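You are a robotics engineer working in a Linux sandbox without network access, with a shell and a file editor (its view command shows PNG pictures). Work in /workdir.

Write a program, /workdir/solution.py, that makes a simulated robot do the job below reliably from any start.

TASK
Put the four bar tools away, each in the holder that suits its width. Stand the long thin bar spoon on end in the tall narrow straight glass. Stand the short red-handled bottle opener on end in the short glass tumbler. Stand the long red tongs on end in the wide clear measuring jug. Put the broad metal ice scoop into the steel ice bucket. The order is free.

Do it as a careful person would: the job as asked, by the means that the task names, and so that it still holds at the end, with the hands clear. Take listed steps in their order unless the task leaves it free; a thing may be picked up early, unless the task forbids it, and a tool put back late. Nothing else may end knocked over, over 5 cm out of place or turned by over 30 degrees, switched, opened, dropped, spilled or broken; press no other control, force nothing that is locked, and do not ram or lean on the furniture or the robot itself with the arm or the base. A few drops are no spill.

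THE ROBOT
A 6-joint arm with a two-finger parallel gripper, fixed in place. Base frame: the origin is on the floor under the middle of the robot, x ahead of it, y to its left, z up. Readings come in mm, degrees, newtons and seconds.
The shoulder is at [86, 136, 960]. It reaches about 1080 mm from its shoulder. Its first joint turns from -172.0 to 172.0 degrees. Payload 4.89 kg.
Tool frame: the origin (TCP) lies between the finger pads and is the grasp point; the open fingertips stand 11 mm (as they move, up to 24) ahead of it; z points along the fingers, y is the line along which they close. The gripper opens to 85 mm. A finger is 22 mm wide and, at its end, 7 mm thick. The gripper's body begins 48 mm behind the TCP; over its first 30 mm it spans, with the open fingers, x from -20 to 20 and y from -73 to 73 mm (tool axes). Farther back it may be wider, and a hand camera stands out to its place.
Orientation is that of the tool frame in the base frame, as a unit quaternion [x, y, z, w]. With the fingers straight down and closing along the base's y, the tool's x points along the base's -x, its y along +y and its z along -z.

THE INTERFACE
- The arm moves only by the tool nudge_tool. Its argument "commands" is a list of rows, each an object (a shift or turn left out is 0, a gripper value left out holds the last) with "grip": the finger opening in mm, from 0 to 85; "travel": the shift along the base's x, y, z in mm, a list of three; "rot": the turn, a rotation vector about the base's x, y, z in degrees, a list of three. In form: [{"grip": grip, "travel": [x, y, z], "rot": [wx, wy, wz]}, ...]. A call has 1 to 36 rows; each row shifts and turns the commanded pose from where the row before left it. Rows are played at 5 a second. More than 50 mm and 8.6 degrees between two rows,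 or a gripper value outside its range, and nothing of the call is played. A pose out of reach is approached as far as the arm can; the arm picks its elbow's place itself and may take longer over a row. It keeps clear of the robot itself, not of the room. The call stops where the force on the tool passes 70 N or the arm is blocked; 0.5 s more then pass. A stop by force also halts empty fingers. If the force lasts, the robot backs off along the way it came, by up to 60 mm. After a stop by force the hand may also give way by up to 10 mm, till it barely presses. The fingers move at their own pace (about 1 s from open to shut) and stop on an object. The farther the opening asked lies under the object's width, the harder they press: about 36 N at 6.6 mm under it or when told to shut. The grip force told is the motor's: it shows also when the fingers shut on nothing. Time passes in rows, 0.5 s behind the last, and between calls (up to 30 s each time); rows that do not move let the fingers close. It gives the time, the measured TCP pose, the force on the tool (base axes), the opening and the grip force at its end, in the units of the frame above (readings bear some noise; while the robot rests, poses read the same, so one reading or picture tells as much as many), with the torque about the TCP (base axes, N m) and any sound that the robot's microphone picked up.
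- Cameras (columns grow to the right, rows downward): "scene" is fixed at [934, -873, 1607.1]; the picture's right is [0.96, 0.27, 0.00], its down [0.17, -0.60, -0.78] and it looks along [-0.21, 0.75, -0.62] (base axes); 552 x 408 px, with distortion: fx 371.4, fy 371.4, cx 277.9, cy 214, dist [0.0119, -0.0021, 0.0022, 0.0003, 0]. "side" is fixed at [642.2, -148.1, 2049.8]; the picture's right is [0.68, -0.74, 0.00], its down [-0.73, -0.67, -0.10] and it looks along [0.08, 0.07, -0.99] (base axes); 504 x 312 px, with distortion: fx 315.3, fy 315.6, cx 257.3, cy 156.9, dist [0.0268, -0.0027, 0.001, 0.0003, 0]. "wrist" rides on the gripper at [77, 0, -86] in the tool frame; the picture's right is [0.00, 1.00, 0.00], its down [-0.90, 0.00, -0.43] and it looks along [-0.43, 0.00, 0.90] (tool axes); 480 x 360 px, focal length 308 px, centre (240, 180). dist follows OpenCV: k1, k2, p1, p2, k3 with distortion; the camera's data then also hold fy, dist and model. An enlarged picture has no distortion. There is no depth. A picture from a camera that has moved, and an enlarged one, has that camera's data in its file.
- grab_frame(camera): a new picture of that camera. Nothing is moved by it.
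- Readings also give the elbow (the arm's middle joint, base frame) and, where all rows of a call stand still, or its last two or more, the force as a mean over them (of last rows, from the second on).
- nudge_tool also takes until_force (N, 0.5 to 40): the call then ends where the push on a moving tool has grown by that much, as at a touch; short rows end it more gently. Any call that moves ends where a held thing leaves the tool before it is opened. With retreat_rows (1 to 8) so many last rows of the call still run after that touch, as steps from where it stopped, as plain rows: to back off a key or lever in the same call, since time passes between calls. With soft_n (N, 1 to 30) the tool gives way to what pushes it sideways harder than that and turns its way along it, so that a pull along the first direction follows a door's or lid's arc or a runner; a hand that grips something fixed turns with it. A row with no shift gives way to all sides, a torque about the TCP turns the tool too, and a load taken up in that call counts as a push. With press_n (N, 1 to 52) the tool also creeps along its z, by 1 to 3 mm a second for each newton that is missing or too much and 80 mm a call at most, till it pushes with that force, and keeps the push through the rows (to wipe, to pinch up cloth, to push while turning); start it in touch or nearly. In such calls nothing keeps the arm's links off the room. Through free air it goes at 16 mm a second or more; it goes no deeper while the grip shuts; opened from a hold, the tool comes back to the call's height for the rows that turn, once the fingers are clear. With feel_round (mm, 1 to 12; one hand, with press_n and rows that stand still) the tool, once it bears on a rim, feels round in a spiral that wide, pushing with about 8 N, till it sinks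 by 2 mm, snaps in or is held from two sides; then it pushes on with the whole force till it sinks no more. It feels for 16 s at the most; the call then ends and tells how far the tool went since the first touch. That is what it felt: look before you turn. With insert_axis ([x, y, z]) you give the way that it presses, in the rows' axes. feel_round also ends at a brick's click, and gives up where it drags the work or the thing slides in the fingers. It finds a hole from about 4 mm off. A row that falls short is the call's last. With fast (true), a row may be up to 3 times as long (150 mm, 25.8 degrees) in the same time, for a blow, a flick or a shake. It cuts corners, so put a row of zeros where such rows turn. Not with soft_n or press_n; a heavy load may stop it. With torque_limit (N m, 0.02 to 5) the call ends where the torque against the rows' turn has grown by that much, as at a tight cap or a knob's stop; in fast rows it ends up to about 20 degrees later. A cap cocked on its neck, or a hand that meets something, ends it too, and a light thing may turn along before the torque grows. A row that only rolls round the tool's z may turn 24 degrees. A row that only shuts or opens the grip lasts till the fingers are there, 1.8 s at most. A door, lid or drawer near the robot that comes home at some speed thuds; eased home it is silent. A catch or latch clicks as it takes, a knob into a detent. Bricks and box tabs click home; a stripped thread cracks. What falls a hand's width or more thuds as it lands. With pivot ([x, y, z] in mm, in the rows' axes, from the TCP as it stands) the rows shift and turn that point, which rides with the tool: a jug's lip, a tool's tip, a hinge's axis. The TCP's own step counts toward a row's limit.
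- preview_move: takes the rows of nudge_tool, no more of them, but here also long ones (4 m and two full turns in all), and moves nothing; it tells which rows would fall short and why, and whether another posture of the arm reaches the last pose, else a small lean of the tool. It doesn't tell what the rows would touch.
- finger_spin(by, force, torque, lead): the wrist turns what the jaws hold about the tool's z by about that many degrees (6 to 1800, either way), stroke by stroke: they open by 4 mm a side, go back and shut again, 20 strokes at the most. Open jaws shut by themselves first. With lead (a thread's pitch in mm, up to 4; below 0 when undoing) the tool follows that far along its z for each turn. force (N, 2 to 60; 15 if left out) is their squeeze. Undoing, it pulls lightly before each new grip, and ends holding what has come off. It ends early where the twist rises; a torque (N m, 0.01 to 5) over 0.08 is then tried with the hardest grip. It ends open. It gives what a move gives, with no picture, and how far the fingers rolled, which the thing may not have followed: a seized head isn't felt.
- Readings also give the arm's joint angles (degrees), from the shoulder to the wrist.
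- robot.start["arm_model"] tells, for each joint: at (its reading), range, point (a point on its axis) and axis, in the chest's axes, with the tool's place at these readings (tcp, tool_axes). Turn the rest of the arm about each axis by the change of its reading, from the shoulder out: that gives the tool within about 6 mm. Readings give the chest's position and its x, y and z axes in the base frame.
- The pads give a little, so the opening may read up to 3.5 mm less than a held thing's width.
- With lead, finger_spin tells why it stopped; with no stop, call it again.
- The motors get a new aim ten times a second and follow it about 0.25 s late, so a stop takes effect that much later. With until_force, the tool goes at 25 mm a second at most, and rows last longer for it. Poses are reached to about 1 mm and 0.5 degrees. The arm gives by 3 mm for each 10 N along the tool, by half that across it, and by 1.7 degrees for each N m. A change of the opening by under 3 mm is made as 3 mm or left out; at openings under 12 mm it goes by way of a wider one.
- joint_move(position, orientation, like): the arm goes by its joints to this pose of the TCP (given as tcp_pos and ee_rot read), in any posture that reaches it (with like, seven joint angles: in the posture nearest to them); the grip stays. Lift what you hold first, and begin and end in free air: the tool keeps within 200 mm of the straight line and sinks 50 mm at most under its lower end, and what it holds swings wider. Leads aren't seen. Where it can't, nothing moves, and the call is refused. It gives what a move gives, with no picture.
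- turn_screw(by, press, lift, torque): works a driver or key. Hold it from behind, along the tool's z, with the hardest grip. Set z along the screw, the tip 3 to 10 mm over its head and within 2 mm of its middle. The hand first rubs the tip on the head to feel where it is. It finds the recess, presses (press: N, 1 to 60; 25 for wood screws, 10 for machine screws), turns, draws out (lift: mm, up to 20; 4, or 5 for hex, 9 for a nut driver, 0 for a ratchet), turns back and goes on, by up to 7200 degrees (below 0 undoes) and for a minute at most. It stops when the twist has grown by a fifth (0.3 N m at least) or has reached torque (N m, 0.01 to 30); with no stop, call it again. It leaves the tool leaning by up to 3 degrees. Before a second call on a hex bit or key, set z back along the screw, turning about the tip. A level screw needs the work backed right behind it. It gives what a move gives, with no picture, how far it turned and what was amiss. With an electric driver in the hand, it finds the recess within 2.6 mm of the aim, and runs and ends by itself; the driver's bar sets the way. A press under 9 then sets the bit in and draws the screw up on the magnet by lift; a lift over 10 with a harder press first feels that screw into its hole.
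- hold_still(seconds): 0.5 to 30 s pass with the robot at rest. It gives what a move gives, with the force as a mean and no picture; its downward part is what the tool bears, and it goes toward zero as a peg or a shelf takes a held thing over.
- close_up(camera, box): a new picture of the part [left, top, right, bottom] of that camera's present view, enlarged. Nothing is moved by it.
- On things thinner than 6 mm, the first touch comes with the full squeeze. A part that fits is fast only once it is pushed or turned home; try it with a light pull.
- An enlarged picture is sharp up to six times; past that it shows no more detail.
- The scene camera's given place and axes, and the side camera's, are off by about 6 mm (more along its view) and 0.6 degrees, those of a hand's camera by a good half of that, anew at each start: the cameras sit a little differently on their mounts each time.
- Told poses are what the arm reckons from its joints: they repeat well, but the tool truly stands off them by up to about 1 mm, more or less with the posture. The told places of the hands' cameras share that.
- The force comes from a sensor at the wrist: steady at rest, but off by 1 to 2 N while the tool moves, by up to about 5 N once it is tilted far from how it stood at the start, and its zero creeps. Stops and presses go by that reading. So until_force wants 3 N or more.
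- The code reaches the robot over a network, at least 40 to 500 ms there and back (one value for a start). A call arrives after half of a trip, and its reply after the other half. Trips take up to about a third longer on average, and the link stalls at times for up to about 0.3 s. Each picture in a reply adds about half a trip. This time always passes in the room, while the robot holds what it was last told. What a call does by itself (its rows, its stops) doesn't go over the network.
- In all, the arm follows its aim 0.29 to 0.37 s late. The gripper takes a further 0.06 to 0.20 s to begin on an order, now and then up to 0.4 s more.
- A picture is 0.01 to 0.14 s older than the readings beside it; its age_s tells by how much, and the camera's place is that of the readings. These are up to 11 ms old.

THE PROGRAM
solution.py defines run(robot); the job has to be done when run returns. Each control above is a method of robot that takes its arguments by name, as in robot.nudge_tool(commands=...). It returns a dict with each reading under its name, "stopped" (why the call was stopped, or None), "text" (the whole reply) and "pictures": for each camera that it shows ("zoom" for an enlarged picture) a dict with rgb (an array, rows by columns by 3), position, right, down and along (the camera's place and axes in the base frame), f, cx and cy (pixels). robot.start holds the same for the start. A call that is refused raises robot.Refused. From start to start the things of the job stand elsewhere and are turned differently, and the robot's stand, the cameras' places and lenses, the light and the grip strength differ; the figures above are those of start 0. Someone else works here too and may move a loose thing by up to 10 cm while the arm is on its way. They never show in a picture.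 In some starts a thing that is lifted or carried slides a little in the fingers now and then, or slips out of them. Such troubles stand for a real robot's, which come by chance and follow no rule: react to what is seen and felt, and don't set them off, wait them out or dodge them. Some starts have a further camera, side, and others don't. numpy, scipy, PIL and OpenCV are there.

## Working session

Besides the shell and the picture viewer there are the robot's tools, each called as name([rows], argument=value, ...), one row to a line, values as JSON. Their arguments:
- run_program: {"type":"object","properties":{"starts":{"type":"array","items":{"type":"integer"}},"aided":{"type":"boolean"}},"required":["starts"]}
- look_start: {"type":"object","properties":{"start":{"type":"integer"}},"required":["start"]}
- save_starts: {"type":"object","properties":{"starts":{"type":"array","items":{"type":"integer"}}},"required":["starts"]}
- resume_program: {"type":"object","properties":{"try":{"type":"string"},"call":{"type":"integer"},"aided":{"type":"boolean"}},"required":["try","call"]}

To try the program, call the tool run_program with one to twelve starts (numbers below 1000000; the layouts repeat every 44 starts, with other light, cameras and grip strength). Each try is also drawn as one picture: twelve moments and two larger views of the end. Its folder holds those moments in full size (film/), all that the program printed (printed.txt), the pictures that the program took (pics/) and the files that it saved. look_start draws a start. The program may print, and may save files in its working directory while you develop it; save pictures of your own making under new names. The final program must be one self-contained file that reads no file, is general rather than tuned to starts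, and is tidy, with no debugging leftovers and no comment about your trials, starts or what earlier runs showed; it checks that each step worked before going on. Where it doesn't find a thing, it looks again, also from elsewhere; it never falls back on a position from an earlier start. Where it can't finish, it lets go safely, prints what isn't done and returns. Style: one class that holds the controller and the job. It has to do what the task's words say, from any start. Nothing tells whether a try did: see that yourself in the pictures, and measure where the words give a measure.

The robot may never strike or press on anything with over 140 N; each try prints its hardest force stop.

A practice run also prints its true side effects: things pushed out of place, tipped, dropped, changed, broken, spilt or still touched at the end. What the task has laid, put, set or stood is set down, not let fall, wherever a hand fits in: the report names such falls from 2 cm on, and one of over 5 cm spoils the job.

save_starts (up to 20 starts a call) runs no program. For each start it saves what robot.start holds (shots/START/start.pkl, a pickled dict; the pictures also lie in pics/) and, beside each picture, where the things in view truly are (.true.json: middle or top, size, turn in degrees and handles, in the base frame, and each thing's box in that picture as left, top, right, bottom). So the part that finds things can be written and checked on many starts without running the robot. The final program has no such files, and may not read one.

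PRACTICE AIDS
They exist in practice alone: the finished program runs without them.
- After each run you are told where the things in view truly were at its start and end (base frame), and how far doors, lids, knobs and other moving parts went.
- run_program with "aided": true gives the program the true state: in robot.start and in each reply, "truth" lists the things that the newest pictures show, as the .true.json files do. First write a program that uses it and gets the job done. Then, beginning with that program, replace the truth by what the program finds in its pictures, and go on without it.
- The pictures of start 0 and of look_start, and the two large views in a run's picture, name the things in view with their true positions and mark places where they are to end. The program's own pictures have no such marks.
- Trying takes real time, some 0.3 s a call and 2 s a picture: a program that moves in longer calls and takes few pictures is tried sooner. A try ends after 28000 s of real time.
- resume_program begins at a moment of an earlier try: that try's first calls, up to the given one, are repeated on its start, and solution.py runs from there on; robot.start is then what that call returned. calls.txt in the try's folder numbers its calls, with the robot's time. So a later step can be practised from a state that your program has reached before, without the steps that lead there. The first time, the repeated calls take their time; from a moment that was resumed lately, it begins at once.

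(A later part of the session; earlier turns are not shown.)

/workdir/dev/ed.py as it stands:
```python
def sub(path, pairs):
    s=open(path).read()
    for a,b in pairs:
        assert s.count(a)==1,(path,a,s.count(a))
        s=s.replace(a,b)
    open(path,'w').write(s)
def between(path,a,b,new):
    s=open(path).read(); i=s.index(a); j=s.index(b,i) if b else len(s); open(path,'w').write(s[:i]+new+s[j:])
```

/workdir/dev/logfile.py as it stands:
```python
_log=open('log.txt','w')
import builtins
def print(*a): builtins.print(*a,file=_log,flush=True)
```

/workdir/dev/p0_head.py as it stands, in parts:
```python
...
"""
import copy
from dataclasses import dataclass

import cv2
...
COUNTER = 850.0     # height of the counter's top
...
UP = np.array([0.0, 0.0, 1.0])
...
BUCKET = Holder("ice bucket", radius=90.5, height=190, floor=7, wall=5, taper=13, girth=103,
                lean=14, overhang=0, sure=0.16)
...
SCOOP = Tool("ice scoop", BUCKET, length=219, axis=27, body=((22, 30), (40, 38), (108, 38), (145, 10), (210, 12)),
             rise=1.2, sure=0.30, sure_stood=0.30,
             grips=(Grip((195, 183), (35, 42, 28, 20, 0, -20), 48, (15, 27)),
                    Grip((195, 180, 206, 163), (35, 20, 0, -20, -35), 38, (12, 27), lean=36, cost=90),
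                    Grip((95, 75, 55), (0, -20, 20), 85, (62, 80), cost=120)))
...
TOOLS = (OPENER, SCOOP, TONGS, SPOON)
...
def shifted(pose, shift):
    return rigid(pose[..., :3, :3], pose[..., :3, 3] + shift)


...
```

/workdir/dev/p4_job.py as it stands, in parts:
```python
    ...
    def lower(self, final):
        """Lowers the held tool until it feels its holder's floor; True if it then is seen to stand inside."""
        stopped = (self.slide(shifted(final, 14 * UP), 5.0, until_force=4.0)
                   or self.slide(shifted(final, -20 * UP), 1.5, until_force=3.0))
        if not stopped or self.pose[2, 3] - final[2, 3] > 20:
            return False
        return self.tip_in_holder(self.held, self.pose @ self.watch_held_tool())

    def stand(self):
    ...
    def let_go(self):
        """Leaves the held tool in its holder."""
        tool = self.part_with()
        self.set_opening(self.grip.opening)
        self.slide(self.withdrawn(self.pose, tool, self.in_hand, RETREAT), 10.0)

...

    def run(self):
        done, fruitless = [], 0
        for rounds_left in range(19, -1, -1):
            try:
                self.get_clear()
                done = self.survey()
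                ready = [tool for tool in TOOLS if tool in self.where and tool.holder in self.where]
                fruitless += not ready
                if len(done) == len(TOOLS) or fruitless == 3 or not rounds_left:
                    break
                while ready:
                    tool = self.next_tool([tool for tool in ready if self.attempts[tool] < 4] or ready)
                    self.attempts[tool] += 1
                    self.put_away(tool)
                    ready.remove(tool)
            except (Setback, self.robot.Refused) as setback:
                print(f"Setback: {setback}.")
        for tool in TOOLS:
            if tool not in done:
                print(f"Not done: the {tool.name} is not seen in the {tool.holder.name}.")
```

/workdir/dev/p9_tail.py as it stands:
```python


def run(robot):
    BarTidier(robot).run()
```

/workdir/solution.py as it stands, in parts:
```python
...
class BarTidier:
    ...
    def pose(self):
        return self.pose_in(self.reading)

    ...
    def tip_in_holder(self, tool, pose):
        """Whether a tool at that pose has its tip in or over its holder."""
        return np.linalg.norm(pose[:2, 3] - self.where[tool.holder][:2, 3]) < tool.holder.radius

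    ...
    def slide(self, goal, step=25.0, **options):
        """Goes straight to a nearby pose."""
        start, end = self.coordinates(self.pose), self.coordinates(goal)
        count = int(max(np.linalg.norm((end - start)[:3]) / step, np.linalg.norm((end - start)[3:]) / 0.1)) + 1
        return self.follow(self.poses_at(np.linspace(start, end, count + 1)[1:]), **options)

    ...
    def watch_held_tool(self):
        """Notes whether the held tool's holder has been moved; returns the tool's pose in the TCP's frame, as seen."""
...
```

```bash
cd /workdir/dev; cat p1_see.py
```

```text
# An outline is a table with a row for each sample: its place (3), the way it runs (3), how far to the side it is
# seen, and its weights (3) for an edge, for red colour and for a thin part. A weight below zero: none belongs there.
EDGE, RED, THIN = np.eye(3)


def line(points, step, weights=EDGE, radii=None):
    """Samples along a line or, with radii, along both sides of a round body."""
    points = np.array(points, float)
    marks = np.r_[0, np.cumsum(np.linalg.norm(np.diff(points, axis=0), axis=1))]
    cuts = np.linspace(0, marks[-1], max(round(marks[-1] / step), 1) + 1)
    ends = np.stack([np.interp(cuts, marks, column) for column in points.T], 1)
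    way = np.diff(ends, axis=0)
    way /= np.linalg.norm(way, axis=1, keepdims=True)
    radius = np.interp((cuts[1:] + cuts[:-1]) / 2, marks, np.broadcast_to(radii or 0.0, marks.shape))
    return np.concatenate([np.c_[(ends[1:] + ends[:-1]) / 2, way, side * radius, np.tile(weights, (len(way), 1))]
                           for side in ((1, -1) if radii else (1,))])


def stretch(start, end, step, weights):
    """Samples along a tool's axis."""
    return line([(start, 0, 0), (end, 0, 0)], step, weights)


def rod(profile, step, weights=EDGE, axis=0):
    """Both sides of a round body along the x or z axis, from (distance, radius) pairs."""
    return line([at * np.eye(3)[axis] for at, _ in profile], step, weights, [radius for _, radius in profile])


def ring(radius, height, step, weights=EDGE, x=0.0, tube=None):
    angle = np.linspace(0, 2 * np.pi, 73)
    return line(np.c_[x + radius * np.cos(angle), radius * np.sin(angle), 0 * angle + height], step, weights, tube)


def mirrored(samples, axis=1):
    sign = np.ones(10)
    sign[[axis, axis + 3]] = -1
    return np.r_[samples, samples * sign]


def tongs_outline(spread):
    """The tongs with their tips that far to each side."""
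    def arm(*points):
        return [(u, np.interp(u, (0, 250), (spread, 8)), z) for u, z in points]
    plate = np.r_[line(arm((0, 0), (3, 9), (18, 14.5), (36, 12), (52, 5)), 9), line(arm((54, 6), (99, 9)), 15),
                  line(arm((99, 10.5), (244, 10.5)), 18)]
    colours = np.r_[line(arm((6, 0), (46, 0)), 10, 2 * RED), line(arm((64, 0), (90, 0)), 13, -2 * RED),
                    line(arm((104, 0), (240, 0)), 17, 2 * RED)]
    return np.r_[mirrored(np.r_[mirrored(plate, 2), colours]), ring(7, 0, 9, x=280), stretch(260, 284, 8, 2 * RED)]


BOWL_LIP = ((0, 0, -21), (1.5, 11, -20), (7, 21, -17), (14, 29, -11), (26, 35, -4), (40, 37, 1), (56, 37.5, 4),
            (129, 36, 5))
BOWL_BACK = (129, 0, 5), (129, 36, 5), (129, 35, -2), (129, 27, -16), (129, 13, -25), (129, 0, -27)
SCOOP_HANDLE = (140, 7), (147, 7), (200, 11), (212, 9.5)
OUTLINES = {
    SPOON: np.r_[mirrored(line([(0, 0, 2), (2, 5.5, 2), (8, 10.5, 2), (19, 12, 2), (30, 10, 2), (39, 3, 2)], 5)),
                 mirrored(line([(6, 4, 2), (14, 7, 2), (26, 7, 2), (35, 4, 2)], 5, 2 * THIN)),
                 stretch(40, 288, 7, 1.5 * THIN - 2 * RED), rod([(278, 4), (288, 4)], 5, THIN),
                 rod([(276, 6), (282, 7.5), (288, 6)], 4), line([(290, -4, 0), (290, 4, 0)], 4),
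                 rod([(50, 12), (245, 12)], 18, -1.5 * THIN), rod([(254, 7.5), (269, 7.5)], 5, -3 * THIN),
                 stretch(-24, -6, 6, -2 * THIN), stretch(296, 314, 6, -2 * THIN)],
    OPENER: np.r_[mirrored(line([(2.7, 0, 0), (2.7, 10, 0), (5, 15.5, 0), (10, 17.5, 0), (29, 17.5, 0), (36, 13, 0),
                                 (41, 5, 0)], 6, 0.5 * EDGE + THIN - RED)),
                  rod([(50, 7.5), (109, 11.5), (131, 10.3), (137, 7)], 8), line([(140, -4, 0), (140, 4, 0)], 4),
                  stretch(54, 136, 8, 2 * RED), stretch(12, 28, 8, -3 * THIN), stretch(146, 158, 6, -2 * RED),
                  rod([(60, 20), (135, 22)], 18, -RED)],
    SCOOP: np.r_[mirrored(np.r_[line(BOWL_LIP[:5], 5), line(BOWL_LIP[4:], 10), line(BOWL_BACK[:2], 4),
                                line(BOWL_BACK[2:], 7, EDGE / 2)]),
                 rod([(134, 7), (147, 7), (200, 11), (212, 9.5)], 10), line([(219, -4, 0), (219, 4, 0)], 3),
                 line([(35, 0, 9), (129, 0, 9)], 12, EDGE / 2, 36.0), stretch(10, 215, 25, -3 * RED),
                 line([(134, 0, 3), (215, 0, 3)], 6, THIN + EDGE), rod([(145, 21), (215, 24)], 10, -0.5 * THIN)],
    TONGS: tongs_outline(35),
    GLASS: np.r_[ring(31, 150, 7), ring(30, 6, 14, 0.7 * EDGE), rod([(8, 30), (145, 31.5)], 17, axis=2)],
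    TUMBLER: np.r_[ring(39, 92, 8), ring(36, 6, 16, 0.7 * EDGE), rod([(8, 36.5), (88, 40)], 13, axis=2)],
    JUG: np.r_[ring(60, 144.5, 13), ring(49.5, 2, 14), rod([(5, 52), (140, 60.5)], 11, axis=2)],
    BUCKET: np.r_[ring(91, 184.5, 18, tube=3.8), ring(80, 2, 25, 0.5 * EDGE), rod([(5, 80), (165, 87)], 16, axis=2)],
}
SHUT_TONGS = tongs_outline(2)
UPRIGHT_SPOON = np.r_[stretch(0, 290, 5, THIN + EDGE - RED), rod([(50, 10), (265, 10)], 10, -0.5 * (THIN + EDGE)),
                      stretch(-20, -4, 4, -THIN - EDGE), stretch(294, 310, 4, -THIN - EDGE)]
HELD_SCOOP = np.r_[mirrored(np.r_[line(BOWL_BACK, 4), line(BOWL_LIP, 8)]), rod(SCOOP_HANDLE, 10),
                   line([(20, 0, 9), (129, 0, 9)], 7, radii=36.0)]
SCOOP_BACK = np.r_[mirrored(line(BOWL_BACK, 4)), rod(SCOOP_HANDLE, 14),
                   mirrored(line([(129, 13, -1), (129, 28, -1), (129, 21, -13), (129, 0, -20)], 5, THIN - RED))]
JUG_HANDLE = line([(62, 0, 133), (92, 0, 124), (97, 0, 110), (94, 0, 36)], 8, radii=9.0)


class View:
    """A picture with its camera: where things fall in it, and how well it shows an outline."""

    def __init__(self, picture, correction=np.eye(4)):
        self.rgb = np.asarray(picture["rgb"], np.uint8)
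        self.told = rigid(np.transpose([picture["right"], picture["down"], picture["along"]]), picture["position"])
        self.pose = self.told @ correction
        self.focal = picture["f"], picture.get("fy", picture["f"])
        self.centre = picture["cx"], picture["cy"]
        self.distortion = picture.get("dist")
        self.depth = np.full(self.rgb.shape[:2], 1e4, np.float32)
        self.maps = {}

    def pixels(self, x, y, z):
        """Column and row of points in the camera's frame, counted from the middle of the first pixel."""
        z = np.maximum(z, 1)
        x, y = np.clip(x / z, -2, 2), np.clip(y / z, -2, 2)
        if self.distortion is not None:
            k1, k2, p1, p2, _ = self.distortion
            square = x * x + y * y
            gain = 1 + square * (k1 + k2 * square) + 2 * (p1 * y + p2 * x)
            x, y = x * gain + p2 * square, y * gain + p1 * square
        return self.centre[0] - 0.5 + self.focal[0] * x, self.centre[1] - 0.5 + self.focal[1] * y

    def project(self, points):
        """Column, row and depth of points in the base frame."""
        x, y, z = carried(np.linalg.inv(self.pose), points).T
        return *self.pixels(x, y, z), z

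    def without(self, spheres, ahead=0.0):
        """The same view, but for what lies in or behind these spheres, or up to that far ahead of them."""
        cover = np.full_like(self.depth, 1e4)
        for u, v, z, radius in sorted(zip(*self.project(spheres[:, :3]), spheres[:, 3]), key=lambda disc: -disc[2]):
            if z > radius + 15:
                size = round(self.focal[0] * radius / z)
                cv2.circle(cover, (round(u), round(v)), size, float(z - radius - ahead), -1)
        view = copy.copy(self)
        view.depth = np.minimum(self.depth, cover)
        return view

    def box(self, spheres):
        """Left, top, right and bottom of the part of the picture that shows these spheres."""
        u, v, z = self.project(spheres[:, :3])
        margin, size = self.focal[0] * spheres[:, 3] / np.maximum(z, 100), np.array(self.depth.shape[::-1])
        first = np.clip([(u - margin).min(), (v - margin).min()], 0, size - 40)
        return [int(edge) for edge in np.r_[first, np.clip([(u + margin).max(), (v + margin).max()], first + 40, size)]]

    def features(self, blur, scale):
        """Maps of how sharp edges run (as the doubled angle), of red colour and of thin parts, packed into bytes."""
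        blur, window = (2 ** (round(2 * np.log2(size)) / 2) for size in (np.clip(blur * scale, 0.7, 11), 25 * scale))
        if (blur, window) not in self.maps:
            def smooth(image, share):
                return cv2.GaussianBlur(image, (0, 0), share * blur)
            light = np.log(self.rgb + np.float32(25))
            gx, gy = (cv2.Scharr(smooth(light, 0.55), cv2.CV_32F, *order, scale=1 / 32) for order in ((1, 0), (0, 1)))
            xx, yy, xy = (smooth(product.mean(-1), 0.8) for product in (gx * gx, gy * gy, gx * gy))
            energy = xx + yy
            energy = 2 * np.percentile(energy, 30) + (0.004 / blur) ** 2 + 0.5 * energy + 1.5 * smooth(energy, 3)
            rgb = cv2.GaussianBlur(self.rgb.astype(np.float32), (0, 0), 0.6)
            red = np.clip((rgb[..., 0] - rgb[..., 1:].max(-1)) / (rgb[..., 0] + 15) * 5 - 1.1, 0, 1)
            ground = cv2.medianBlur(self.rgb[..., 1], 2 * int(min(window, 100)) + 1)
            thin = smooth(np.abs(light[..., 1] - np.log(ground + np.float32(25))), 0.8)
            maps = np.dstack([(yy - xx) / energy, -2 * xy / energy, np.minimum(1.3 * smooth(red, 0.7), 1),
                              thin / (0.07 + 0.6 * thin + 0.7 * smooth(thin, 3))])
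            self.maps[blur, window] = np.uint8(np.clip(128.5 + 100 * maps, 0, 255))
        return self.maps[blur, window]

    def shows(self, outline, poses, blur):
        """For each pose and sample: how well it is borne out, and whether it is in sight. The blur is in mm."""
        local = (np.linalg.inv(self.pose) @ poses).astype(np.float32)
        samples = outline.T.astype(np.float32)
        x, y, z = np.swapaxes(local[:, :3, :3] @ samples[:3] + local[:, :3, 3:], 0, 1)
        a, b, c = np.swapaxes(local[:, :3, :3] @ samples[3:6], 0, 1)
        nx, ny, nz = b * z - c * y, c * x - a * z, a * y - b * x
        aside = samples[6] / np.sqrt(np.maximum(nx * nx + ny * ny + nz * nz - samples[6] ** 2, 1))
        x, y, z = x + aside * nx, y + aside * ny, z + aside * nz
        u, v = self.pixels(x, y, z)
        seen = (z > 20) & (z < cv2.remap(self.depth, u, v, cv2.INTER_NEAREST))
        if not seen.any():
            return 0 * u, seen
        found = cv2.remap(self.features(blur, self.focal[0] / z[seen].mean()), u, v, cv2.INTER_LINEAR)
        found = (found - np.float32(128)) / 100
        du, dv = a * z - c * x, b * z - c * y
        edge = (found[..., 0] * (du * du - dv * dv) + found[..., 1] * 2 * du * dv) / (du * du + dv * dv + 1)
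        return (samples[7] * edge + samples[8] * found[..., 2] + samples[9] * found[..., 3]) * seen, seen


def tally(outline, views, poses, blur):
    """For each pose and sample, summed over the views: how well it is borne out, and how often it is in sight."""
    total, count = np.zeros((2, len(poses), len(outline)), np.float32)
    centres = carried(poses, outline[:, :3].mean(0, keepdims=True))[:, 0]
    size = np.linalg.norm(outline[:, :3].std(0)) * 1.5 + 10
    for view in views:
        u, v, z = view.project(centres)
        rows, columns = view.depth.shape
        beside = np.maximum(np.abs(u - columns / 2) - columns / 2, np.abs(v - rows / 2) - rows / 2)
        near = np.flatnonzero((z > 0) & (beside * z < size * view.focal[0]))
        for some in np.array_split(near, 1 + len(near) * len(outline) // 100000) if len(near) else ():
            value, seen = view.shows(outline, poses[some], blur)
            total[some] += value
            count[some] += seen
    return total, count


def match(outline, views, poses, blur):
    """How well the views together show an outline at each of the poses: about 0 for nothing, 0.4 for a clear sight."""
    weights = np.maximum(outline[:, 7:], 0).sum(1)
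    total, count = tally(outline, views, poses, blur)
    return total.sum(1) / ((count + 0.4) @ weights)


def climb(rate, starts, steps, rounds=10, brood=24):
    """Improves rows of numbers by random steps that shrink; returns the rows, best first, and their rates."""
    random = np.random.default_rng(0)
    best = np.array(starts, float)
    for share in np.geomspace(1, 0.12, rounds):
        moves = random.normal(size=(len(best), brood, len(steps))) * steps * share
        moves[:, 0] = 0
        tries = best[:, None] + moves
        rates = rate(tries.reshape(-1, len(steps))).reshape(len(best), brood)
        best, rates = tries[np.arange(len(best)), rates.argmax(1)], rates.max(1)
    order = np.argsort(-rates)
    return best[order], rates[order]


def peaks(rates, count):
    """Rows and columns of the highest separate peaks of a map."""
    rows, columns = np.nonzero(rates == cv2.dilate(rates, np.ones((7, 7))))
    best = np.argsort(-rates[rows, columns])[:count]
    return rows[best], columns[best]


def likely_stands(holder, views, low, high):
    """Places (see posed) between two corners of the counter where a holder may well stand."""
    x, y = np.meshgrid(np.arange(low[0], high[0], 7), np.arange(low[1], high[1], 7))
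    places = resting(holder, x, y, 0)
    rates = match(OUTLINES[holder][::2], views, posed(holder, places).reshape(-1, 4, 4), 4.5)
    return places[peaks(rates.reshape(x.shape), 6)]


def likely_lies(tool, views, low, high, lift=0.0):
    """Places between two corners of the counter where a tool may well lie; its outline is slid over a plan view."""
    cell = 3.0
    half = int(tool.length / 2 / cell) + 10
    x, y = np.meshgrid(*(np.arange(a - half * cell, b + half * cell, cell) for a, b in zip(low, high)))
    probes = np.array([(0, 0, 0, np.cos(angle), np.sin(angle), 0, 0, *weights) for angle, weights in zip(
        np.radians((0, 90, 45, 135, 0, 0)), (EDGE, EDGE, EDGE, EDGE, RED, THIN))])
    points = np.c_[x.ravel(), y.ravel(), np.full(x.size, COUNTER + tool.axis + lift)]
    total, count = tally(probes, views, rigid(np.eye(3), points), 4.0)
    seen = (total / (count + 0.4)).reshape(x.shape + (6,))
    plan = np.dstack([(seen[..., 0:4:2] - seen[..., 1:4:2]) / 2, seen[..., 4:]])
    outline = OUTLINES[tool]
    spots = outline[:, :3] + outline[:, 6:7] * np.cross(outline[:, 3:6], -UP) - own_middle(tool)
    rates, headings = np.float32(-np.inf), np.float32(0)
    for heading in np.linspace(0, 2 * np.pi, int(tool.length / 3), endpoint=False, dtype=np.float32):
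        columns, rows, _ = np.rint(spots @ turn(2, heading).T / cell + half).astype(int).T
        doubled = 2 * (np.arctan2(outline[:, 4], outline[:, 3]) + heading)
        weights = np.c_[outline[:, 7] * np.cos(doubled), outline[:, 7] * np.sin(doubled), outline[:, 8:]]
        stencil = np.zeros((2 * half + 1, 2 * half + 1, 4), np.float32)
        np.add.at(stencil, (rows, columns), weights)
        rate = cv2.matchTemplate(plan, stencil, cv2.TM_CCORR)
        rates, headings = np.maximum(rate, rates), np.where(rate > rates, heading, headings)
    best = peaks(rates, 6)
    x, y = x[half:, half:][best], y[half:, half:][best]
    return np.concatenate([resting(tool, x, y, headings[best] + flip) for flip in (0, np.pi)]) + [0, 0, lift, 0, 0, 0]


def fit(outline, views, poses_of, starts, steps, keep=10, doubt=None):
    """Fits an outline whose poses follow from rows of numbers; returns the best pose and how well that is shown.

    The steps are those for each number that move the outline by about a millimetre; doubt weighs against unlikely rows.
    """
    def rate(numbers, blur):
        return match(outline, views, poses_of(numbers), blur) - (doubt(numbers) if doubt else 0)

    left, best = starts[np.argsort(-rate(starts, 4.0))], []
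    while len(left) and len(best) < keep:
        best.append(left[0])
        left = left[(np.abs(left - left[0]) > 12 * np.array(steps)).any(1)]
    for blur in (4.0, 1.6):
        rounds = 3 * np.count_nonzero(steps)
        best, rates = climb(lambda tries: rate(tries, blur), best, np.multiply(steps, blur), rounds)
        best = best[:4]
    return poses_of(best[0]), rates[0]


def settle(thing, views, places, doubt=None):
    """Fits a thing that rests on the counter, from some likely places."""
    steps = (1, 1, 0, 0, 0, 0) if thing in HOLDERS else (1, 1, 0, 1.5 / thing.length, 0, 0.03 * (thing is SCOOP))
    return fit(OUTLINES[thing], views, lambda tries: posed(thing, tries), np.atleast_2d(places), steps, doubt=doubt)


def find(thing, views, low, high):
    """Fits a thing that rests between two corners of the counter."""
    return settle(thing, views, (likely_stands if thing in HOLDERS else likely_lies)(thing, views, low, high))


def find_again(thing, views, pose, error):
    """Fits a thing where it was last seen, to within about that many mm, or some way off if that is clearly better."""
    place = place_of(thing, pose)
    x, y = combinations(*[(-1.3 * error, 0, 1.3 * error)] * 2)
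    near = settle(thing, views, place + np.c_[x, y, np.zeros((len(x), 4))],
                  lambda tries: 0.02 * (apart(thing, posed(thing, tries), pose) / error) ** 2)
    others = (likely_stands if thing in HOLDERS else likely_lies)(thing, views, place[:2] - 125, place[:2] + 125)
    if thing in HOLDERS:
        others[:, 3] = place[3]
    far = settle(thing, views, others[np.cos(others[:, 3] - place[3]) > 0])
    return far if far[1] > max(near[1], 0.12) + 0.08 else near


def find_tumbled(tool, views, low, high):
    """Fits a tool that may lie rolled over, or propped on something, between two corners of the counter."""
    def sunk(tries):
        lower_end = tries[:, 2] - COUNTER - np.abs(np.sin(tries[:, 4])) * tool.length / 2
        return 0.02 * (np.maximum(1 - lower_end, 0) + np.maximum(lower_end - 42, 0))

    places = np.concatenate([likely_lies(tool, views, low, high, lift) for lift in (0, 15, 30)])
    pitch, roll = combinations((-0.24, -0.16, -0.08, 0, 0.08, 0.16, 0.24), np.radians(np.arange(0, 360, 30)))
    places = (places[:, None] + np.c_[np.zeros((len(roll), 4)), pitch, roll]).reshape(-1, 6)
    steps = (1, 1, 1.5, 1.5 / tool.length, 2 / tool.length, 0.04)
    return fit(OUTLINES[tool], views, lambda tries: posed(tool, tries), places, steps, 24, sunk)


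def find_leaning(tool, views, foot):
    """Fits a tool that leans in its holder, which stands at that point."""
    holder = tool.holder

    def leaning(numbers):
        toward, roll, back, aside, lean, rise = np.moveaxis(numbers, -1, 0)
        inner = 0.85 * holder.radius
        tip = np.stack([-back.clip(-inner, inner), aside.clip(-inner, inner), holder.floor + rise.clip(-5, 30)], -1)
        return rigid(turn(2, toward), foot) @ rigid(turn(1, lean.clip(0, 0.9) - np.pi / 2) @ turn(0, roll), tip)

    toward, roll, back = combinations(np.radians(np.arange(0, 360, 5)), np.radians(np.arange(0, 360, 20)),
                                      holder.radius * np.linspace(-0.4, 0.8, 7))
    lean = np.arctan((back + holder.radius - 6) / (holder.height - holder.floor))
    starts = np.c_[toward, roll, back, 0 * back, lean, 0 * back + 3]
    outline = {SPOON: UPRIGHT_SPOON, SCOOP: SCOOP_BACK}.get(tool, OUTLINES[tool])
    return fit(outline, views, leaning, starts, (0.015, 0.04, 1, 1, 1 / tool.length, 1), 20)


def find_held(tool, views, hand, in_hand):
    """Fits a tool in the fingers of a hand at that pose: about as it was, unless it has clearly slid or swung."""
    axis = in_hand[:3, 0]
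    pivot = in_hand[:3, 3] - axis * (axis @ in_hand[:3, 3])

    trust = 0.3 if tool is SCOOP else 1.0

    def slid(numbers):
        swing, along, across, roll = np.moveaxis(numbers, -1, 0)
        shift = along[..., None] * axis + across.clip(-15, 15)[..., None] * np.cross(axis, (0, 1, 0))
        return hand @ rigid(turn(1, swing), pivot + shift) @ shifted(in_hand, -pivot) @ rigid(turn(0, roll), 0 * UP)

    def doubt(numbers):
        return trust * (0.08 * np.tanh(np.abs(numbers) @ (2.0, 0.02, 0.04, 1.0)) + 0.12 * np.abs(numbers[:, 0]))

    outline = {SPOON: UPRIGHT_SPOON, SCOOP: HELD_SCOOP}.get(tool, OUTLINES[tool])
    if tool is TONGS and abs(in_hand[1, 1]) > 0.7:
        outline = SHUT_TONGS
    starts = np.transpose(combinations(np.radians(np.arange(-75, 76, 1.5)), np.arange(-24, 25, 6), (-5, 0, 5), 0))
    near, far = (fit(outline, views, slid, some, (1 / tool.length, 1, 1, 0.03 * (tool is SCOOP)), doubt=doubt)
                 for some in (np.zeros((1, 4)), starts))
    return far if far[1] > near[1] + 0.01 + 0.03 * trust else near


def turned_to_handle(views, jug):
    """The jug's pose with its x axis towards the handle."""
    poses = jug @ rigid(turn(2, np.radians(np.arange(0, 360, 3))), np.zeros(3))
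    return poses[match(JUG_HANDLE, views, poses, 2.5).argmax()]


def fit_camera(views, where, error, moving):
    """Corrects the views of one camera, whose pose is off by about that many mm, so that they fit the things.

    A camera that moves sees each thing from several places; only its views' agreement counts then.
    """
    sights = {thing: [view for view in views if view.shows(OUTLINES[thing], pose[None], 4.0)[1].mean() > 0.5]
              for thing, pose in where.items()}
    spread = np.repeat([error, np.radians(error / 10)], 3)

    def correction(numbers):
        return rigid(Rotation.from_rotvec(numbers[..., 3:]).as_matrix(), numbers[..., :3])

    def rate(tries, blur):
        total = -0.01 * ((tries / spread) ** 2).sum(1)
        undo = np.linalg.inv(correction(tries))
        for thing, seen_in in sights.items():
            poses = [view.pose @ undo @ np.linalg.inv(view.told) @ where[thing] for view in seen_in]
            if moving and poses:
                centre = middle(thing, where[thing])
                shifts = [middle(thing, pose) - centre for pose in poses]
                rays = [view.pose[:3, 3] - centre for view in seen_in]
                drift = np.mean([shift - np.outer(shift[:, 2] / ray[2], ray) for shift, ray in zip(shifts, rays)], 0)
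                poses = [shifted(pose, -drift) for pose in poses]
            total = total + sum(view.shows(OUTLINES[thing], pose, blur)[0].mean(1)
                                for view, pose in zip(seen_in, poses))
        return total

    now = np.linalg.inv(views[0].told) @ views[0].pose
    best = np.tile(np.r_[now[:3, 3], Rotation.from_matrix(now[:3, :3]).as_rotvec()], (1 if moving else 5, 1))
    best, _ = climb(lambda tries: rate(tries, 4.0), best, spread * (1 if moving else 1.5), 12, 40)
    best, _ = climb(lambda tries: rate(tries, 1.6), best[:1], spread / 2, 25, 60)
    for view in views:
        view.pose = view.told @ correction(best[0])
    return correction(best[0])
```

```bash
cd /workdir/dev; cat p2_plan.py; cat build.sh
```

```text
class Setback(Exception):
    """A step did not work out; the job looks again and retries."""


class BarTidier:
    """The controller and the job."""

    def __init__(self, robot):
        self.robot = robot
        self.reading = robot.start
        self.where = {}         # the pose of each holder and of each lying tool, as last seen
        self.left_at = {}       # for a tool that has been held, where it last left the fingers
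        self.stood = set()      # the tools that left the fingers in or over their holders
        self.attempts = dict.fromkeys(TOOLS, 0)
        self.held = None        # the tool between the fingers
        self.grip = None        # the grip that it is held by
        self.in_hand = None     # its pose in the TCP's frame
        self.taken_from = None  # the pose in which it lay
        self.taken_at = None    # the pose of the TCP when it was taken
        self.opening = 85.0
        self.corrections = {}   # for each camera, from its told pose to its true one
        self.random = np.random.default_rng(0)
        self.read_arm_model(robot.start)

    # ---------------------------------------------------------------- the arm

    def read_arm_model(self, start):
        model = start["arm_model"]
        points = np.array(model["point"]) + start["chest position"]
        across = np.array(model["axis"][1])
        flat = points - np.outer(points @ across, across)
        tcp = np.array(model["tcp"]) + start["chest position"]
        self.base = points[0]
        self.upper_arm = np.linalg.norm(flat[3] - flat[1])
        self.forearm = np.linalg.norm(flat[4] - flat[3])
        self.wrist_link = np.linalg.norm((points[6] - points[5]) @ np.array(model["axis"][5]))
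        self.hand_length = (tcp - points[5]) @ np.array(model["axis"][6])
        self.offsets = (points - self.base) @ across
        self.limits = np.radians(np.delete(model["range"], 2, 0))

    @staticmethod
    def pose_in(reading):
        return rigid(Rotation.from_quat(reading["ee_rot"]).as_matrix(), reading["tcp_pos"])

    @property
    def pose(self):
        return self.pose_in(self.reading)

    def joints(self, pose):
        """Joint angles for TCP poses, and their margin to the joints' ends (below zero when out of reach)."""
        wrist = pose[..., :3, 3] - self.hand_length * pose[..., :3, 2] - self.base
        span = np.maximum(np.hypot(wrist[..., 0], wrist[..., 1]), self.offsets[5] + 1)
        pan = np.arctan2(wrist[..., 1], wrist[..., 0]) - np.arcsin(self.offsets[5] / span)
        m = turn(2, -pan) @ pose[..., :3, :3] @ FINGERS_DOWN
        pitch = np.arctan2(m[..., 0, 2], m[..., 2, 2])
        swing = np.arcsin(np.clip(m[..., 1, 2], -1, 1))
        roll = -np.arctan2(m[..., 1, 0], m[..., 1, 1])
        out = np.sqrt(span ** 2 - self.offsets[5] ** 2) - self.wrist_link * np.cos(pitch)
        high = wrist[..., 2] + self.wrist_link * np.sin(pitch)
        a, b = self.upper_arm, self.forearm
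        elbow = np.arccos(np.clip((out ** 2 + high ** 2 - a * a - b * b) / (2 * a * b), -1, 1))
        lift = np.arctan2(out, high) - np.arctan2(b * np.sin(elbow), a + b * np.cos(elbow))
        q = np.stack([pan, lift, elbow, lift + elbow - pitch, swing + np.pi / 2, roll], -1)
        low = np.maximum(self.limits[:, 0], np.radians([-100, -60, 12, -60, 20, -172]))
        top = np.minimum(self.limits[:, 1], np.radians([100, 100, 150, 245, 160, 172]))
        return q, np.minimum(q - low, top - q).min(-1)

    def arm_spheres(self, q):
        """Spheres that enclose the wrist (2), the forearm (6) and the upper arm (5)."""
        def point(out, side, high):
            return np.stack(np.broadcast_arrays(out, side, high), -1)
        lift, bend = q[..., 1], q[..., 1] + q[..., 2]
        elbow = self.upper_arm * point(np.sin(lift), 0.0, np.cos(lift))
        wrist = elbow + self.forearm * point(np.sin(bend), 0.0, np.cos(bend))
        parts = [(wrist + [0, self.offsets[5], 0], 62), (wrist + [0, self.offsets[5] / 2, 0], 48)]
        parts += [(wrist + s * (elbow - wrist) + [0, self.offsets[3] - 10 * (s == 0), 0], 48 + 14 * s)
                  for s in np.linspace(0, 1, 6)]
        parts += [(s * elbow + [0, self.offsets[1], 0], 62) for s in np.linspace(0, 1, 5)]
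        centres = carried(rigid(turn(2, q[..., 0]), self.base), np.stack([p for p, _ in parts], -2))
        radii = np.broadcast_to(np.array([[r] for _, r in parts], float), centres.shape[:-1] + (1,))
        return np.concatenate([centres, radii], -1)

    # ---------------------------------------------------------------- clearance

    def holder_gap(self, spheres, holder):
        """Least distance from spheres to a holder's wall, bail, handle and spout, and to a tool standing in it."""
        where = self.where[holder]
        out = np.linalg.norm(spheres[..., :2] - where[:2, 3], axis=-1)
        above = spheres[..., 2] - COUNTER - holder.height
        radius = holder.radius + holder.taper * np.minimum(above, 0) / holder.height
        wall = np.hypot(out - radius, np.maximum(above, 0)) - holder.wall
        gap = np.minimum(wall, np.hypot(out - np.clip(out, holder.radius, holder.girth), np.maximum(above + 14, 0)))
        for tool in TOOLS:
            if tool.holder is holder and tool not in self.where and tool is not self.held:
                top = holder.floor + tool.length - holder.height
                cone = holder.radius + holder.overhang * np.clip(above / top, 0, 1)
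                gap = np.minimum(gap, np.maximum(out - cone, above - top))
        gap = (gap - spheres[..., 3]).min(-1)
        if holder is JUG:
            gap = np.minimum(gap, sphere_gap(spheres, placed_spheres(where, JUG_HANDLE_AND_SPOUT)))
        return gap

    def things_gap(self, spheres, but=()):
        """Least distance from spheres to the holders and the lying tools."""
        gaps = [np.full(spheres.shape[:-2], 500.0)]
        for thing, where in self.where.items():
            if thing not in but:
                gaps.append(self.holder_gap(spheres, thing) if thing in HOLDERS
                            else sphere_gap(spheres, placed_spheres(where, tool_spheres(thing, True))) + 6)
        return np.min(gaps, 0)

    def back_line(self):
        """The bar's bottles and pumps stand right behind the holders: x of the backmost holder's axis."""
        return max([850.0] + [self.where[holder][0, 3] for holder in HOLDERS if holder in self.where])

    def clearance(self, pose, opening, load=None, working_on=None):
        """Room around the arm, the hand and its load (tool, pose in the TCP's frame); negative when out of reach.

        For the tool that is being worked on, the fingers may touch it and the counter, and it may enter its holder.
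        """
        q, margin = self.joints(pose)
        arm, hand = self.arm_spheres(q), placed_spheres(pose, hand_spheres(opening))
        robot = np.concatenate([hand, arm[..., :8, :]], -2)
        cargo = placed_spheres(pose @ load[1], tool_spheres(load[0])) if load else hand[..., :0, :]
        moving = np.concatenate([robot, cargo], -2)
        aloft = robot[..., 4:, :] if working_on else moving
        gaps = [(aloft[..., 2] - aloft[..., 3]).min(-1) - COUNTER,
                (arm[..., :8, 2] - arm[..., :8, 3]).min(-1) - COUNTER - 15,
                sphere_gap(np.concatenate([hand, cargo], -2), arm[..., 3:, :]) - 10,
                self.back_line() + 60 - (moving[..., 0] + moving[..., 3]).max(-1),
                self.things_gap(robot, [working_on])]
        if working_on:
            gaps += [self.things_gap(cargo, [working_on, working_on.holder])] if load else []
        elif load:
            lever = np.linalg.norm(cargo[..., :2] - pose[..., None, :2, 3], axis=-1, keepdims=True)
            gaps.append(self.things_gap(np.concatenate([cargo, cargo - SAG * lever * np.r_[UP, 0]], -2)))
        return np.minimum(np.min(gaps, 0), np.where(margin > 0, np.inf, 500 * margin - 10))

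    def strain(self, poses, room, opening):
        """A cost for TCP poses that grows with little room, joints near their ends and a hand near the bottles."""
        hand = placed_spheres(poses, hand_spheres(opening))
        beyond = (hand[..., 0] + hand[..., 3]).max(-1) - self.back_line() + 30
        cost = 200 / np.clip(room, 1, 35) + 2 / np.clip(self.joints(poses)[1], 0.02, 0.3) + np.maximum(beyond, 0) / 2
        return np.where(room > 1, cost, np.inf)

    # ---------------------------------------------------------------- planning

    def whim(self, tool, count):
        """Random costs for so many choices; after several attempts at a tool they give the other choices a chance."""
        return self.random.uniform(0, 6 * max(self.attempts[tool] - 2, 0), count)

    @staticmethod
    def grasps(tool, grip):
        """Ways to take a tool: TCP poses in its frame with the fingertips on the counter, and a cost for each."""
        leans = np.unique(np.linspace(-grip.lean, grip.lean, 7))
        place, slant, lean, flip = combinations(grip.places, grip.slants, leans, (0, np.pi))
        cost = grip.cost + 0.15 * np.abs(place - place[0]) + 0.2 * np.abs(slant - slant[0]) + np.abs(lean)
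        slant, lean = np.radians(slant), np.radians(lean)
        rotation = turn(0, lean) @ turn(1, slant) @ FINGERS_DOWN @ turn(2, flip)
        height = fingertip_depth(rotation, np.mean(grip.held)) - tool.axis
        return rigid(rotation, np.c_[place + 0.7 * height * np.tan(slant), -height * np.tan(lean), height]), cost

    @staticmethod
    def approach(grasp, distance):
        """The pose from which a grasp is entered: backed off upward and along the fingers, but to neither side."""
        up = UP - grasp[..., :3, 1] * grasp[..., 2:3, 1]
        return shifted(grasp, distance * (0.75 * up - 0.3 * grasp[..., :3, 2]))

    @staticmethod
    def withdrawn(pose, tool, in_hand, distance):
        """The pose to which the hand draws back from a tool that it has stood: sideways off it, and upward."""
        away = in_hand[2, 0] * in_hand[:3, 0] - UP
        way = pose[..., :3, :3] @ away / np.linalg.norm(away) + tool.rise * UP
        return shifted(pose, distance * way / np.hypot(1, tool.rise))

    def stands(self, tool):
        """Poses of a tool that hovers over its holder and that leans in it, and a cost for each pair."""
        holder = tool.holder
        share, toward, roll = combinations((0.5, 1.0, 1.6), np.radians(np.arange(0, 360, 30)),
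                                           np.radians(np.arange(0, 360, 15)))
        lean = np.radians(holder.lean)
        rotation = turn(2, toward) @ turn(1, share * lean - np.pi / 2) @ turn(0, roll)
        set_back = (holder.height - holder.floor) * np.maximum(np.tan(share * lean) - np.tan(lean), 0)
        foot = self.where[holder][:3, 3]
        tip = foot + holder.floor * UP - set_back[:, None] * np.c_[np.cos(toward), np.sin(toward), 0 * toward]
        cost = 5 * np.abs(np.sin(roll)) + 2 * (1 + np.cos(toward)) + 6 * np.abs(share - 1)
        return rigid(rotation, foot + (holder.height + HOVER) * UP), rigid(rotation, tip), cost

    def plan_stand(self, tool, grip, in_hand, like=None):
        """The best TCP poses for hovering and for letting go with the tool held like this, and their cost."""
        hovers, finals, cost = self.stands(tool)
        hovers, finals = hovers @ np.linalg.inv(in_hand), finals @ np.linalg.inv(in_hand)
        keep = np.minimum(self.joints(hovers)[1], self.joints(finals)[1]) > 0
        if not keep.any():
            return None, None, np.inf
        hovers, finals, cost = hovers[keep], finals[keep], cost[keep]
        going_in = hovers, (hovers + finals) / 2, shifted(finals, -3 * UP)
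        going_off = [self.withdrawn(finals, tool, in_hand, share * RETREAT) for share in (0.25, 0.6, 1)]
        room = np.min([self.clearance(poses, grip.opening, (tool, in_hand), tool) for poses in going_in]
                      + [self.clearance(poses, grip.opening, None, tool) for poses in going_off], 0)
        cost = cost + np.maximum(self.strain(hovers, room, grip.opening), self.strain(finals, room, grip.opening))
        sight = hovers[:, :3, 3] - self.robot.start["pictures"]["scene"]["position"]
        side_on = np.abs((hovers[:, :3, 1] * sight).sum(-1)) / np.linalg.norm(sight, axis=-1)
        cost = cost + 3 * hovers[:, 2, 2] + 3 + 25 * np.maximum(0.4 - side_on, 0)
        if like is None:
            best = np.argmin(cost + 3 * self.whim(tool, len(cost)))
        else:
            best = np.argmin(cost + 20 * np.linalg.norm(hovers[:, :3, :3] - like[:3, :3], axis=(1, 2)))
        return hovers[best], finals[best], cost[best]

    def plan_halt(self, hover):
        """A TCP pose short of this one, where the held tool stays off the bottles even if it has swung forward."""
        load = self.held, self.in_hand
        short = max((hover @ self.in_hand)[0, 3] + 140 - self.back_line(), 0)
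        share, aside, up = combinations((1.0, 0.7, 0.4, 0.0), (0, -60, 60), (0, 50, 100))
        poses = shifted(hover, np.c_[-share * short, aside, up])
        cost = self.strain(poses, self.clearance(poses, self.opening, load), self.opening)
        return poses[np.argmin(cost + (np.abs(aside) + up) / 10 - share * short / 4)]

    def grasp_strain(self, tool, grip, hands):
        """The strain of going into these TCP poses on the counter, and of rising from them."""
        way = [self.approach(hands, distance) for distance in (0, 40, APPROACH)] + [shifted(hands, LIFT * UP)]
        return self.strain(hands, self.clearance(np.array(way), grip.opening, None, tool).min(0), grip.opening)

    def plan_grasp(self, tool, where):
        """The best grip and TCP pose for taking a tool that lies there, and the cost of that and of standing it."""
        best = None, None, np.inf
        for grip in tool.grips:
            grasps, cost = self.grasps(tool, grip)
            hands = levelled(tool, where) @ grasps
            sunk = COUNTER + fingertip_depth(hands, np.mean(grip.held)) - hands[:, 2, 3]
            hands = shifted(hands, np.outer(np.maximum(sunk, 0), UP))
            cost = cost + self.whim(tool, len(cost)) + self.grasp_strain(tool, grip, hands)
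            for k in np.argsort(cost)[:48]:
                if cost[k] + 18 < best[2]:
                    total = cost[k] + min(self.plan_stand(tool, grip, np.linalg.inv(hands[k]) @ where)[2], 100)
                    if total < best[2]:
                        best = grip, hands[k], total
        return best

    def plan_parking(self):
        """A TCP pose that lays the held tool on a free spot among the things, and the cost of going on from there."""
        tool, usual = self.held, self.held.grips[0]
        spots = np.array([middle(thing, where)[:2] for thing, where in [*self.where.items(), (tool, self.taken_from)]])
        x, y = (self.random.dirichlet(np.r_[np.full(len(spots) - 1, 0.25), 1.5], 600) @ spots).T
        flat = posed(tool, resting(tool, x, y, self.random.uniform(-np.pi, np.pi, len(x))))
        wheres = flat @ np.linalg.inv(levelled(tool, self.taken_from)) @ self.taken_from
        hands = wheres @ np.linalg.inv(self.in_hand)
        room = self.things_gap(placed_spheres(wheres, tool_spheres(tool, True)))
        cost = np.where(room > 20, self.grasp_strain(tool, self.grip, hands) + 300 / np.clip(room, 20, 60), np.inf)
        onward = np.min([self.grasp_strain(tool, usual, flat @ grasp) for grasp in self.grasps(tool, usual)[0][:2]], 0)
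        best = np.argsort(cost + np.minimum(onward, 100))[:4]
        onward = [self.plan_grasp(tool, wheres[k])[2] if np.isfinite(cost[k]) else np.inf for k in best]
        k = best[np.argmin(cost[best] + np.minimum(onward, 500))]
        return (hands[k] if np.isfinite(cost[k]) else None), min(onward)

    def plan_look(self, holder):
        """A TCP pose from which the hand camera looks into a holder: steeply where its wall hides what is in it."""
        mount = np.linalg.inv(self.pose_in(self.robot.start)) @ View(self.robot.start["pictures"]["wrist"]).told
        side, tilt, roll, distance = combinations(np.radians(np.arange(0, 360, 30)), np.radians((3, 12, 22, 35)),
                                                  np.radians(np.arange(0, 360, 30)), (320, 400))
        rotation = turn(2, side) @ turn(1, tilt) @ turn(2, roll) @ FINGERS_DOWN
        target = self.where[holder][:3, 3] + 0.7 * holder.height * UP
        poses = rigid(rotation, target - distance[:, None] * rotation[:, :, 2]) @ np.linalg.inv(mount)
        cost = self.strain(poses, self.clearance(poses, self.opening) - 15, self.opening) + distance / 20
        cost += (90 if holder is BUCKET else -30) * tilt + self.random.uniform(0, 8, len(poses))
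        cost += 5 * np.abs(self.joints(poses)[0] - self.joints(self.pose)[0]).sum(1)
        if np.isinf(cost.min()):
            raise Setback(f"there is no room to look into the {holder.name}")
        return poses[cost.argmin()]

    def next_tool(self, tools):
        """The tool to put away next: the first one, unless another order is clearly easier."""
        def cost(tool):
            return min(self.plan_grasp(tool, self.where[tool])[2], 500)

        totals = []
        for tool in tools:
            own, lying = cost(tool), self.where.pop(tool)
            others = sum(cost(other) for other in tools if other is not tool)
            totals.append(own * (2 if own == 500 else 1) + others + 6 * len(totals))
            self.where[tool] = lying
        return tools[np.argmin(totals)]

    def coordinates(self, pose):
        """A pose as position, tilt vector and heading; straight lines in these keep the last joint in its range."""
        z = pose[:3, 2]
        tilt = np.array([z[1], -z[0], 0.0]) / np.sinc(np.arccos(np.clip(-z[2], -1, 1)) / np.pi)
        level = Rotation.from_rotvec(-tilt).as_matrix() @ pose[:3, :3] @ FINGERS_DOWN
        q = self.joints(pose)[0]
        heading = q[0] - q[5] + wrapped(np.arctan2(level[1, 0], level[0, 0]) - q[0] + q[5])
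        return np.r_[pose[:3, 3], tilt[:2], heading]

    @staticmethod
    def poses_at(c):
        tilts = np.concatenate([c[..., 3:5], 0 * c[..., 5:]], -1).reshape(-1, 3)
        tilt = Rotation.from_rotvec(tilts).as_matrix().reshape(c.shape[:-1] + (3, 3))
        return rigid(tilt @ turn(2, c[..., 5]) @ FINGERS_DOWN, c[..., :3])

    def drop_risk(self, poses):
        """How badly a fall of the held tool would end at these TCP poses: high up, near an edge or over a holder."""
        centre = middle(self.held, poses @ self.in_hand)
        spots = np.array([where[:2, 3] for where in self.where.values()])
        outside = np.maximum(520 - centre[..., 0], 0) + np.maximum(centre[..., 1] - spots[:, 1].max() + 60, 0)
        level = 1 - np.abs((poses @ self.in_hand)[..., 2, 0])
        body = carried(poses @ self.in_hand, tool_spheres(self.held)[::2, :3])[..., :2]
        over = sum(np.clip(holder.girth + 70 - np.linalg.norm(body - where[:2, 3], axis=-1).min(-1), 0, 70)
                   for holder, where in self.where.items() if holder in HOLDERS and holder is not self.held.holder)
        return (centre[..., 2] - COUNTER) / 200 * (1 + 2 * level) + outside / 50 + over / 20

    def route(self, goal):
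        """Poses along a clear way to the goal, a row apart; the way is a curve bent by a random search."""
        start, end = self.coordinates(self.pose), self.coordinates(goal)
        load = (self.held, self.in_hand) if self.held else None
        ends = self.clearance(np.array([self.pose, goal]), self.opening, load) - 3

        def curves(bends, count):
            s = np.linspace(0, 1, count)[:, None]
            weights = np.c_[4 * s * (1 - s) ** 3, 6 * s ** 2 * (1 - s) ** 2, 4 * s ** 3 * (1 - s)]
            c = start + s * (end - start) + weights @ bends
            d = np.diff(c, axis=-2, prepend=c[..., :1, :])
            return c, np.maximum(np.linalg.norm(d[..., :3], axis=-1) / 40, np.linalg.norm(d[..., 3:], axis=-1) / 0.125)

        def rate(bends, count):
            c, steps = curves(bends, count)
            done, poses = np.cumsum(steps, -1), self.poses_at(c)
            wanted = np.minimum(ends[0] + 8 * done, ends[1] + 8 * (done[..., -1:] - done))
            room = self.clearance(poses, self.opening, load)
            whirl = np.abs(np.diff(self.joints(poses)[0], axis=-2)).max(-1) / (steps[..., 1:] + 0.01)
            fault = np.maximum(np.minimum(wanted, 12) - room, 0).mean(-1) + np.maximum(whirl.max(-1) - 0.3, 0)
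            cost = done[..., -1] + 2 * np.maximum(np.minimum(wanted, 45) - room, 0).max(-1).clip(0, 60)
            risk = (self.drop_risk(poses) * steps).sum(-1) if load else 0
            return cost + risk + 100 * fault + 50 * (fault > 0), fault

        size = min(curves(np.zeros((3, 6)), 2)[1].sum() / 10, 1.0)
        for rise in (100, 250, 400):
            mean = np.tile([-0.2 * rise, 0, rise, 0, 0, 0], (3, 1)) * size
            spread = np.tile([rise, rise, rise, 0.4, 0.4, 0.3 * abs(end - start)[5] + 0.1], (3, 1)) * size
            best = np.array([0 * mean, mean])
            for _ in range(6):
                bends = np.concatenate([best, mean + spread * self.random.normal(size=(50, 3, 6))])
                best = bends[np.argsort(rate(bends, 30)[0])[:8]]
                mean, spread = best.mean(0), 0.4 * spread + 0.6 * best.std(0)
            cost, fault = rate(best, 100)
            if fault[cost.argmin()] < 0.03:
                c, steps = curves(best[cost.argmin()], 200)
                done = np.cumsum(steps)
                pace = np.ones(int(done[-1]) + 3)
                pace[[0, 1, -2, -1]] = 0.35, 0.7, 0.7, 0.35
                marks = np.cumsum(pace) / pace.sum() * done[-1]
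                return self.poses_at(np.stack([np.interp(marks, done, column) for column in c.T], 1))
        raise Setback("no clear way for the arm")
cd /workdir/dev
if [ "$1" = final ]; then cat p0_head.py p1_see.py p2_plan.py p3_move.py p3b_look.py p4_job.py p9_tail.py > ../solution.py
else (cat p0_head.py logfile.py truthutil.py p1_see.py p2_plan.py p3_move.py p3b_look.py p4_job.py; echo "NO_SIDE=${2:-0}"; cat p5_log.py $3) > ../solution.py; fi
python3 -m py_compile ../solution.py; rm -rf ../__pycache__
```

```bash
cd /workdir/dev; cat > /tmp/e1.py <<'EOF'
from ed import sub
sub("p4_job.py", [
('''        """Lowers the held tool until it feels its holder's floor; True if it then is seen to stand inside."""
''','''        """Lowers the held tool until it feels its holder's floor; True if it does and a clear holder shows it inside."""
'''),
('''        return self.tip_in_holder(self.held, self.pose @ self.watch_held_tool())
''','''        return self.held.holder is BUCKET or self.tip_in_holder(self.held, self.pose @ self.watch_held_tool())
'''),
('''    def run(self):
''','''    def abandon(self):
        """Lowers the held tool straight down until it rests on something, and leaves it there."""
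        with suppress(Setback, self.robot.Refused):
            self.slide(shifted(self.pose, (COUNTER - self.pose[2, 3]) * UP), 5.0, until_force=3.0)
            self.let_go()

    def run(self):
'''),
('''                print(f"Setback: {setback}.")
        for tool in TOOLS:
''','''                print(f"Setback: {setback}.")
        if self.held:
            self.abandon()
        for tool in TOOLS:
'''),
])
sub("p0_head.py", [("import copy\n", "import copy\nfrom contextlib import suppress\n")])
sub("p1_see.py", [('''    pivot = in_hand[:3, 3] - axis * (axis @ in_hand[:3, 3])

    trust = 0.3 if tool is SCOOP else 1.0
''','''    pivot = in_hand[:3, 3] - axis * (axis @ in_hand[:3, 3])
    trust = 0.3 if tool is SCOOP else 1.0   # the scoop is held far from its weight, so it swings the most readily
''')])
EOF
PYTHONPATH=. python3 /tmp/e1.py; rm -rf __pycache__; sh build.sh final; awk 'length>120 {print FILENAME": "FNR": "length}' ../solution.py; python3 -m pyflakes ../solution.py 2>&1 | head; wc -l ../solution.py
```

```text
../solution.py: 1210: 121
python3.13: No module named pyflakes
1286 ../solution.py
```

```bash
cd /workdir/dev; sed -i "s/True if it does and a clear holder shows it inside\./True if it does, and is not seen outside./" p4_job.py; sh build.sh final; awk 'length>120 {print FILENAME": "FNR": "length}' ../solution.py; python3 - <<'EOF'
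import ast,collections
src=open('/workdir/solution.py').read()
t=ast.parse(src)
names=collections.Counter()
for n in ast.walk(t):
    if isinstance(n,ast.Name): names[n.id]+=1
    elif isinstance(n,ast.Attribute): names[n.attr]+=1
for n in ast.walk(t):
    if isinstance(n,(ast.FunctionDef,ast.ClassDef)) and names[n.name]==0: print('unused def',n.name)
for n in t.body:
    if isinstance(n,ast.Assign):
        for x in ast.walk(n.targets[0]):
            if isinstance(x,ast.Name) and names[x.id]<2: print('unused',x.id)
EOF
grep -n "Lowers the held tool until" ../solution.py; cp ../solution.py final_v2.py
```

```text
unused def __init__
unused def __init__
1210:        """Lowers the held tool until it feels its holder's floor; True if it does, and is not seen outside."""
```

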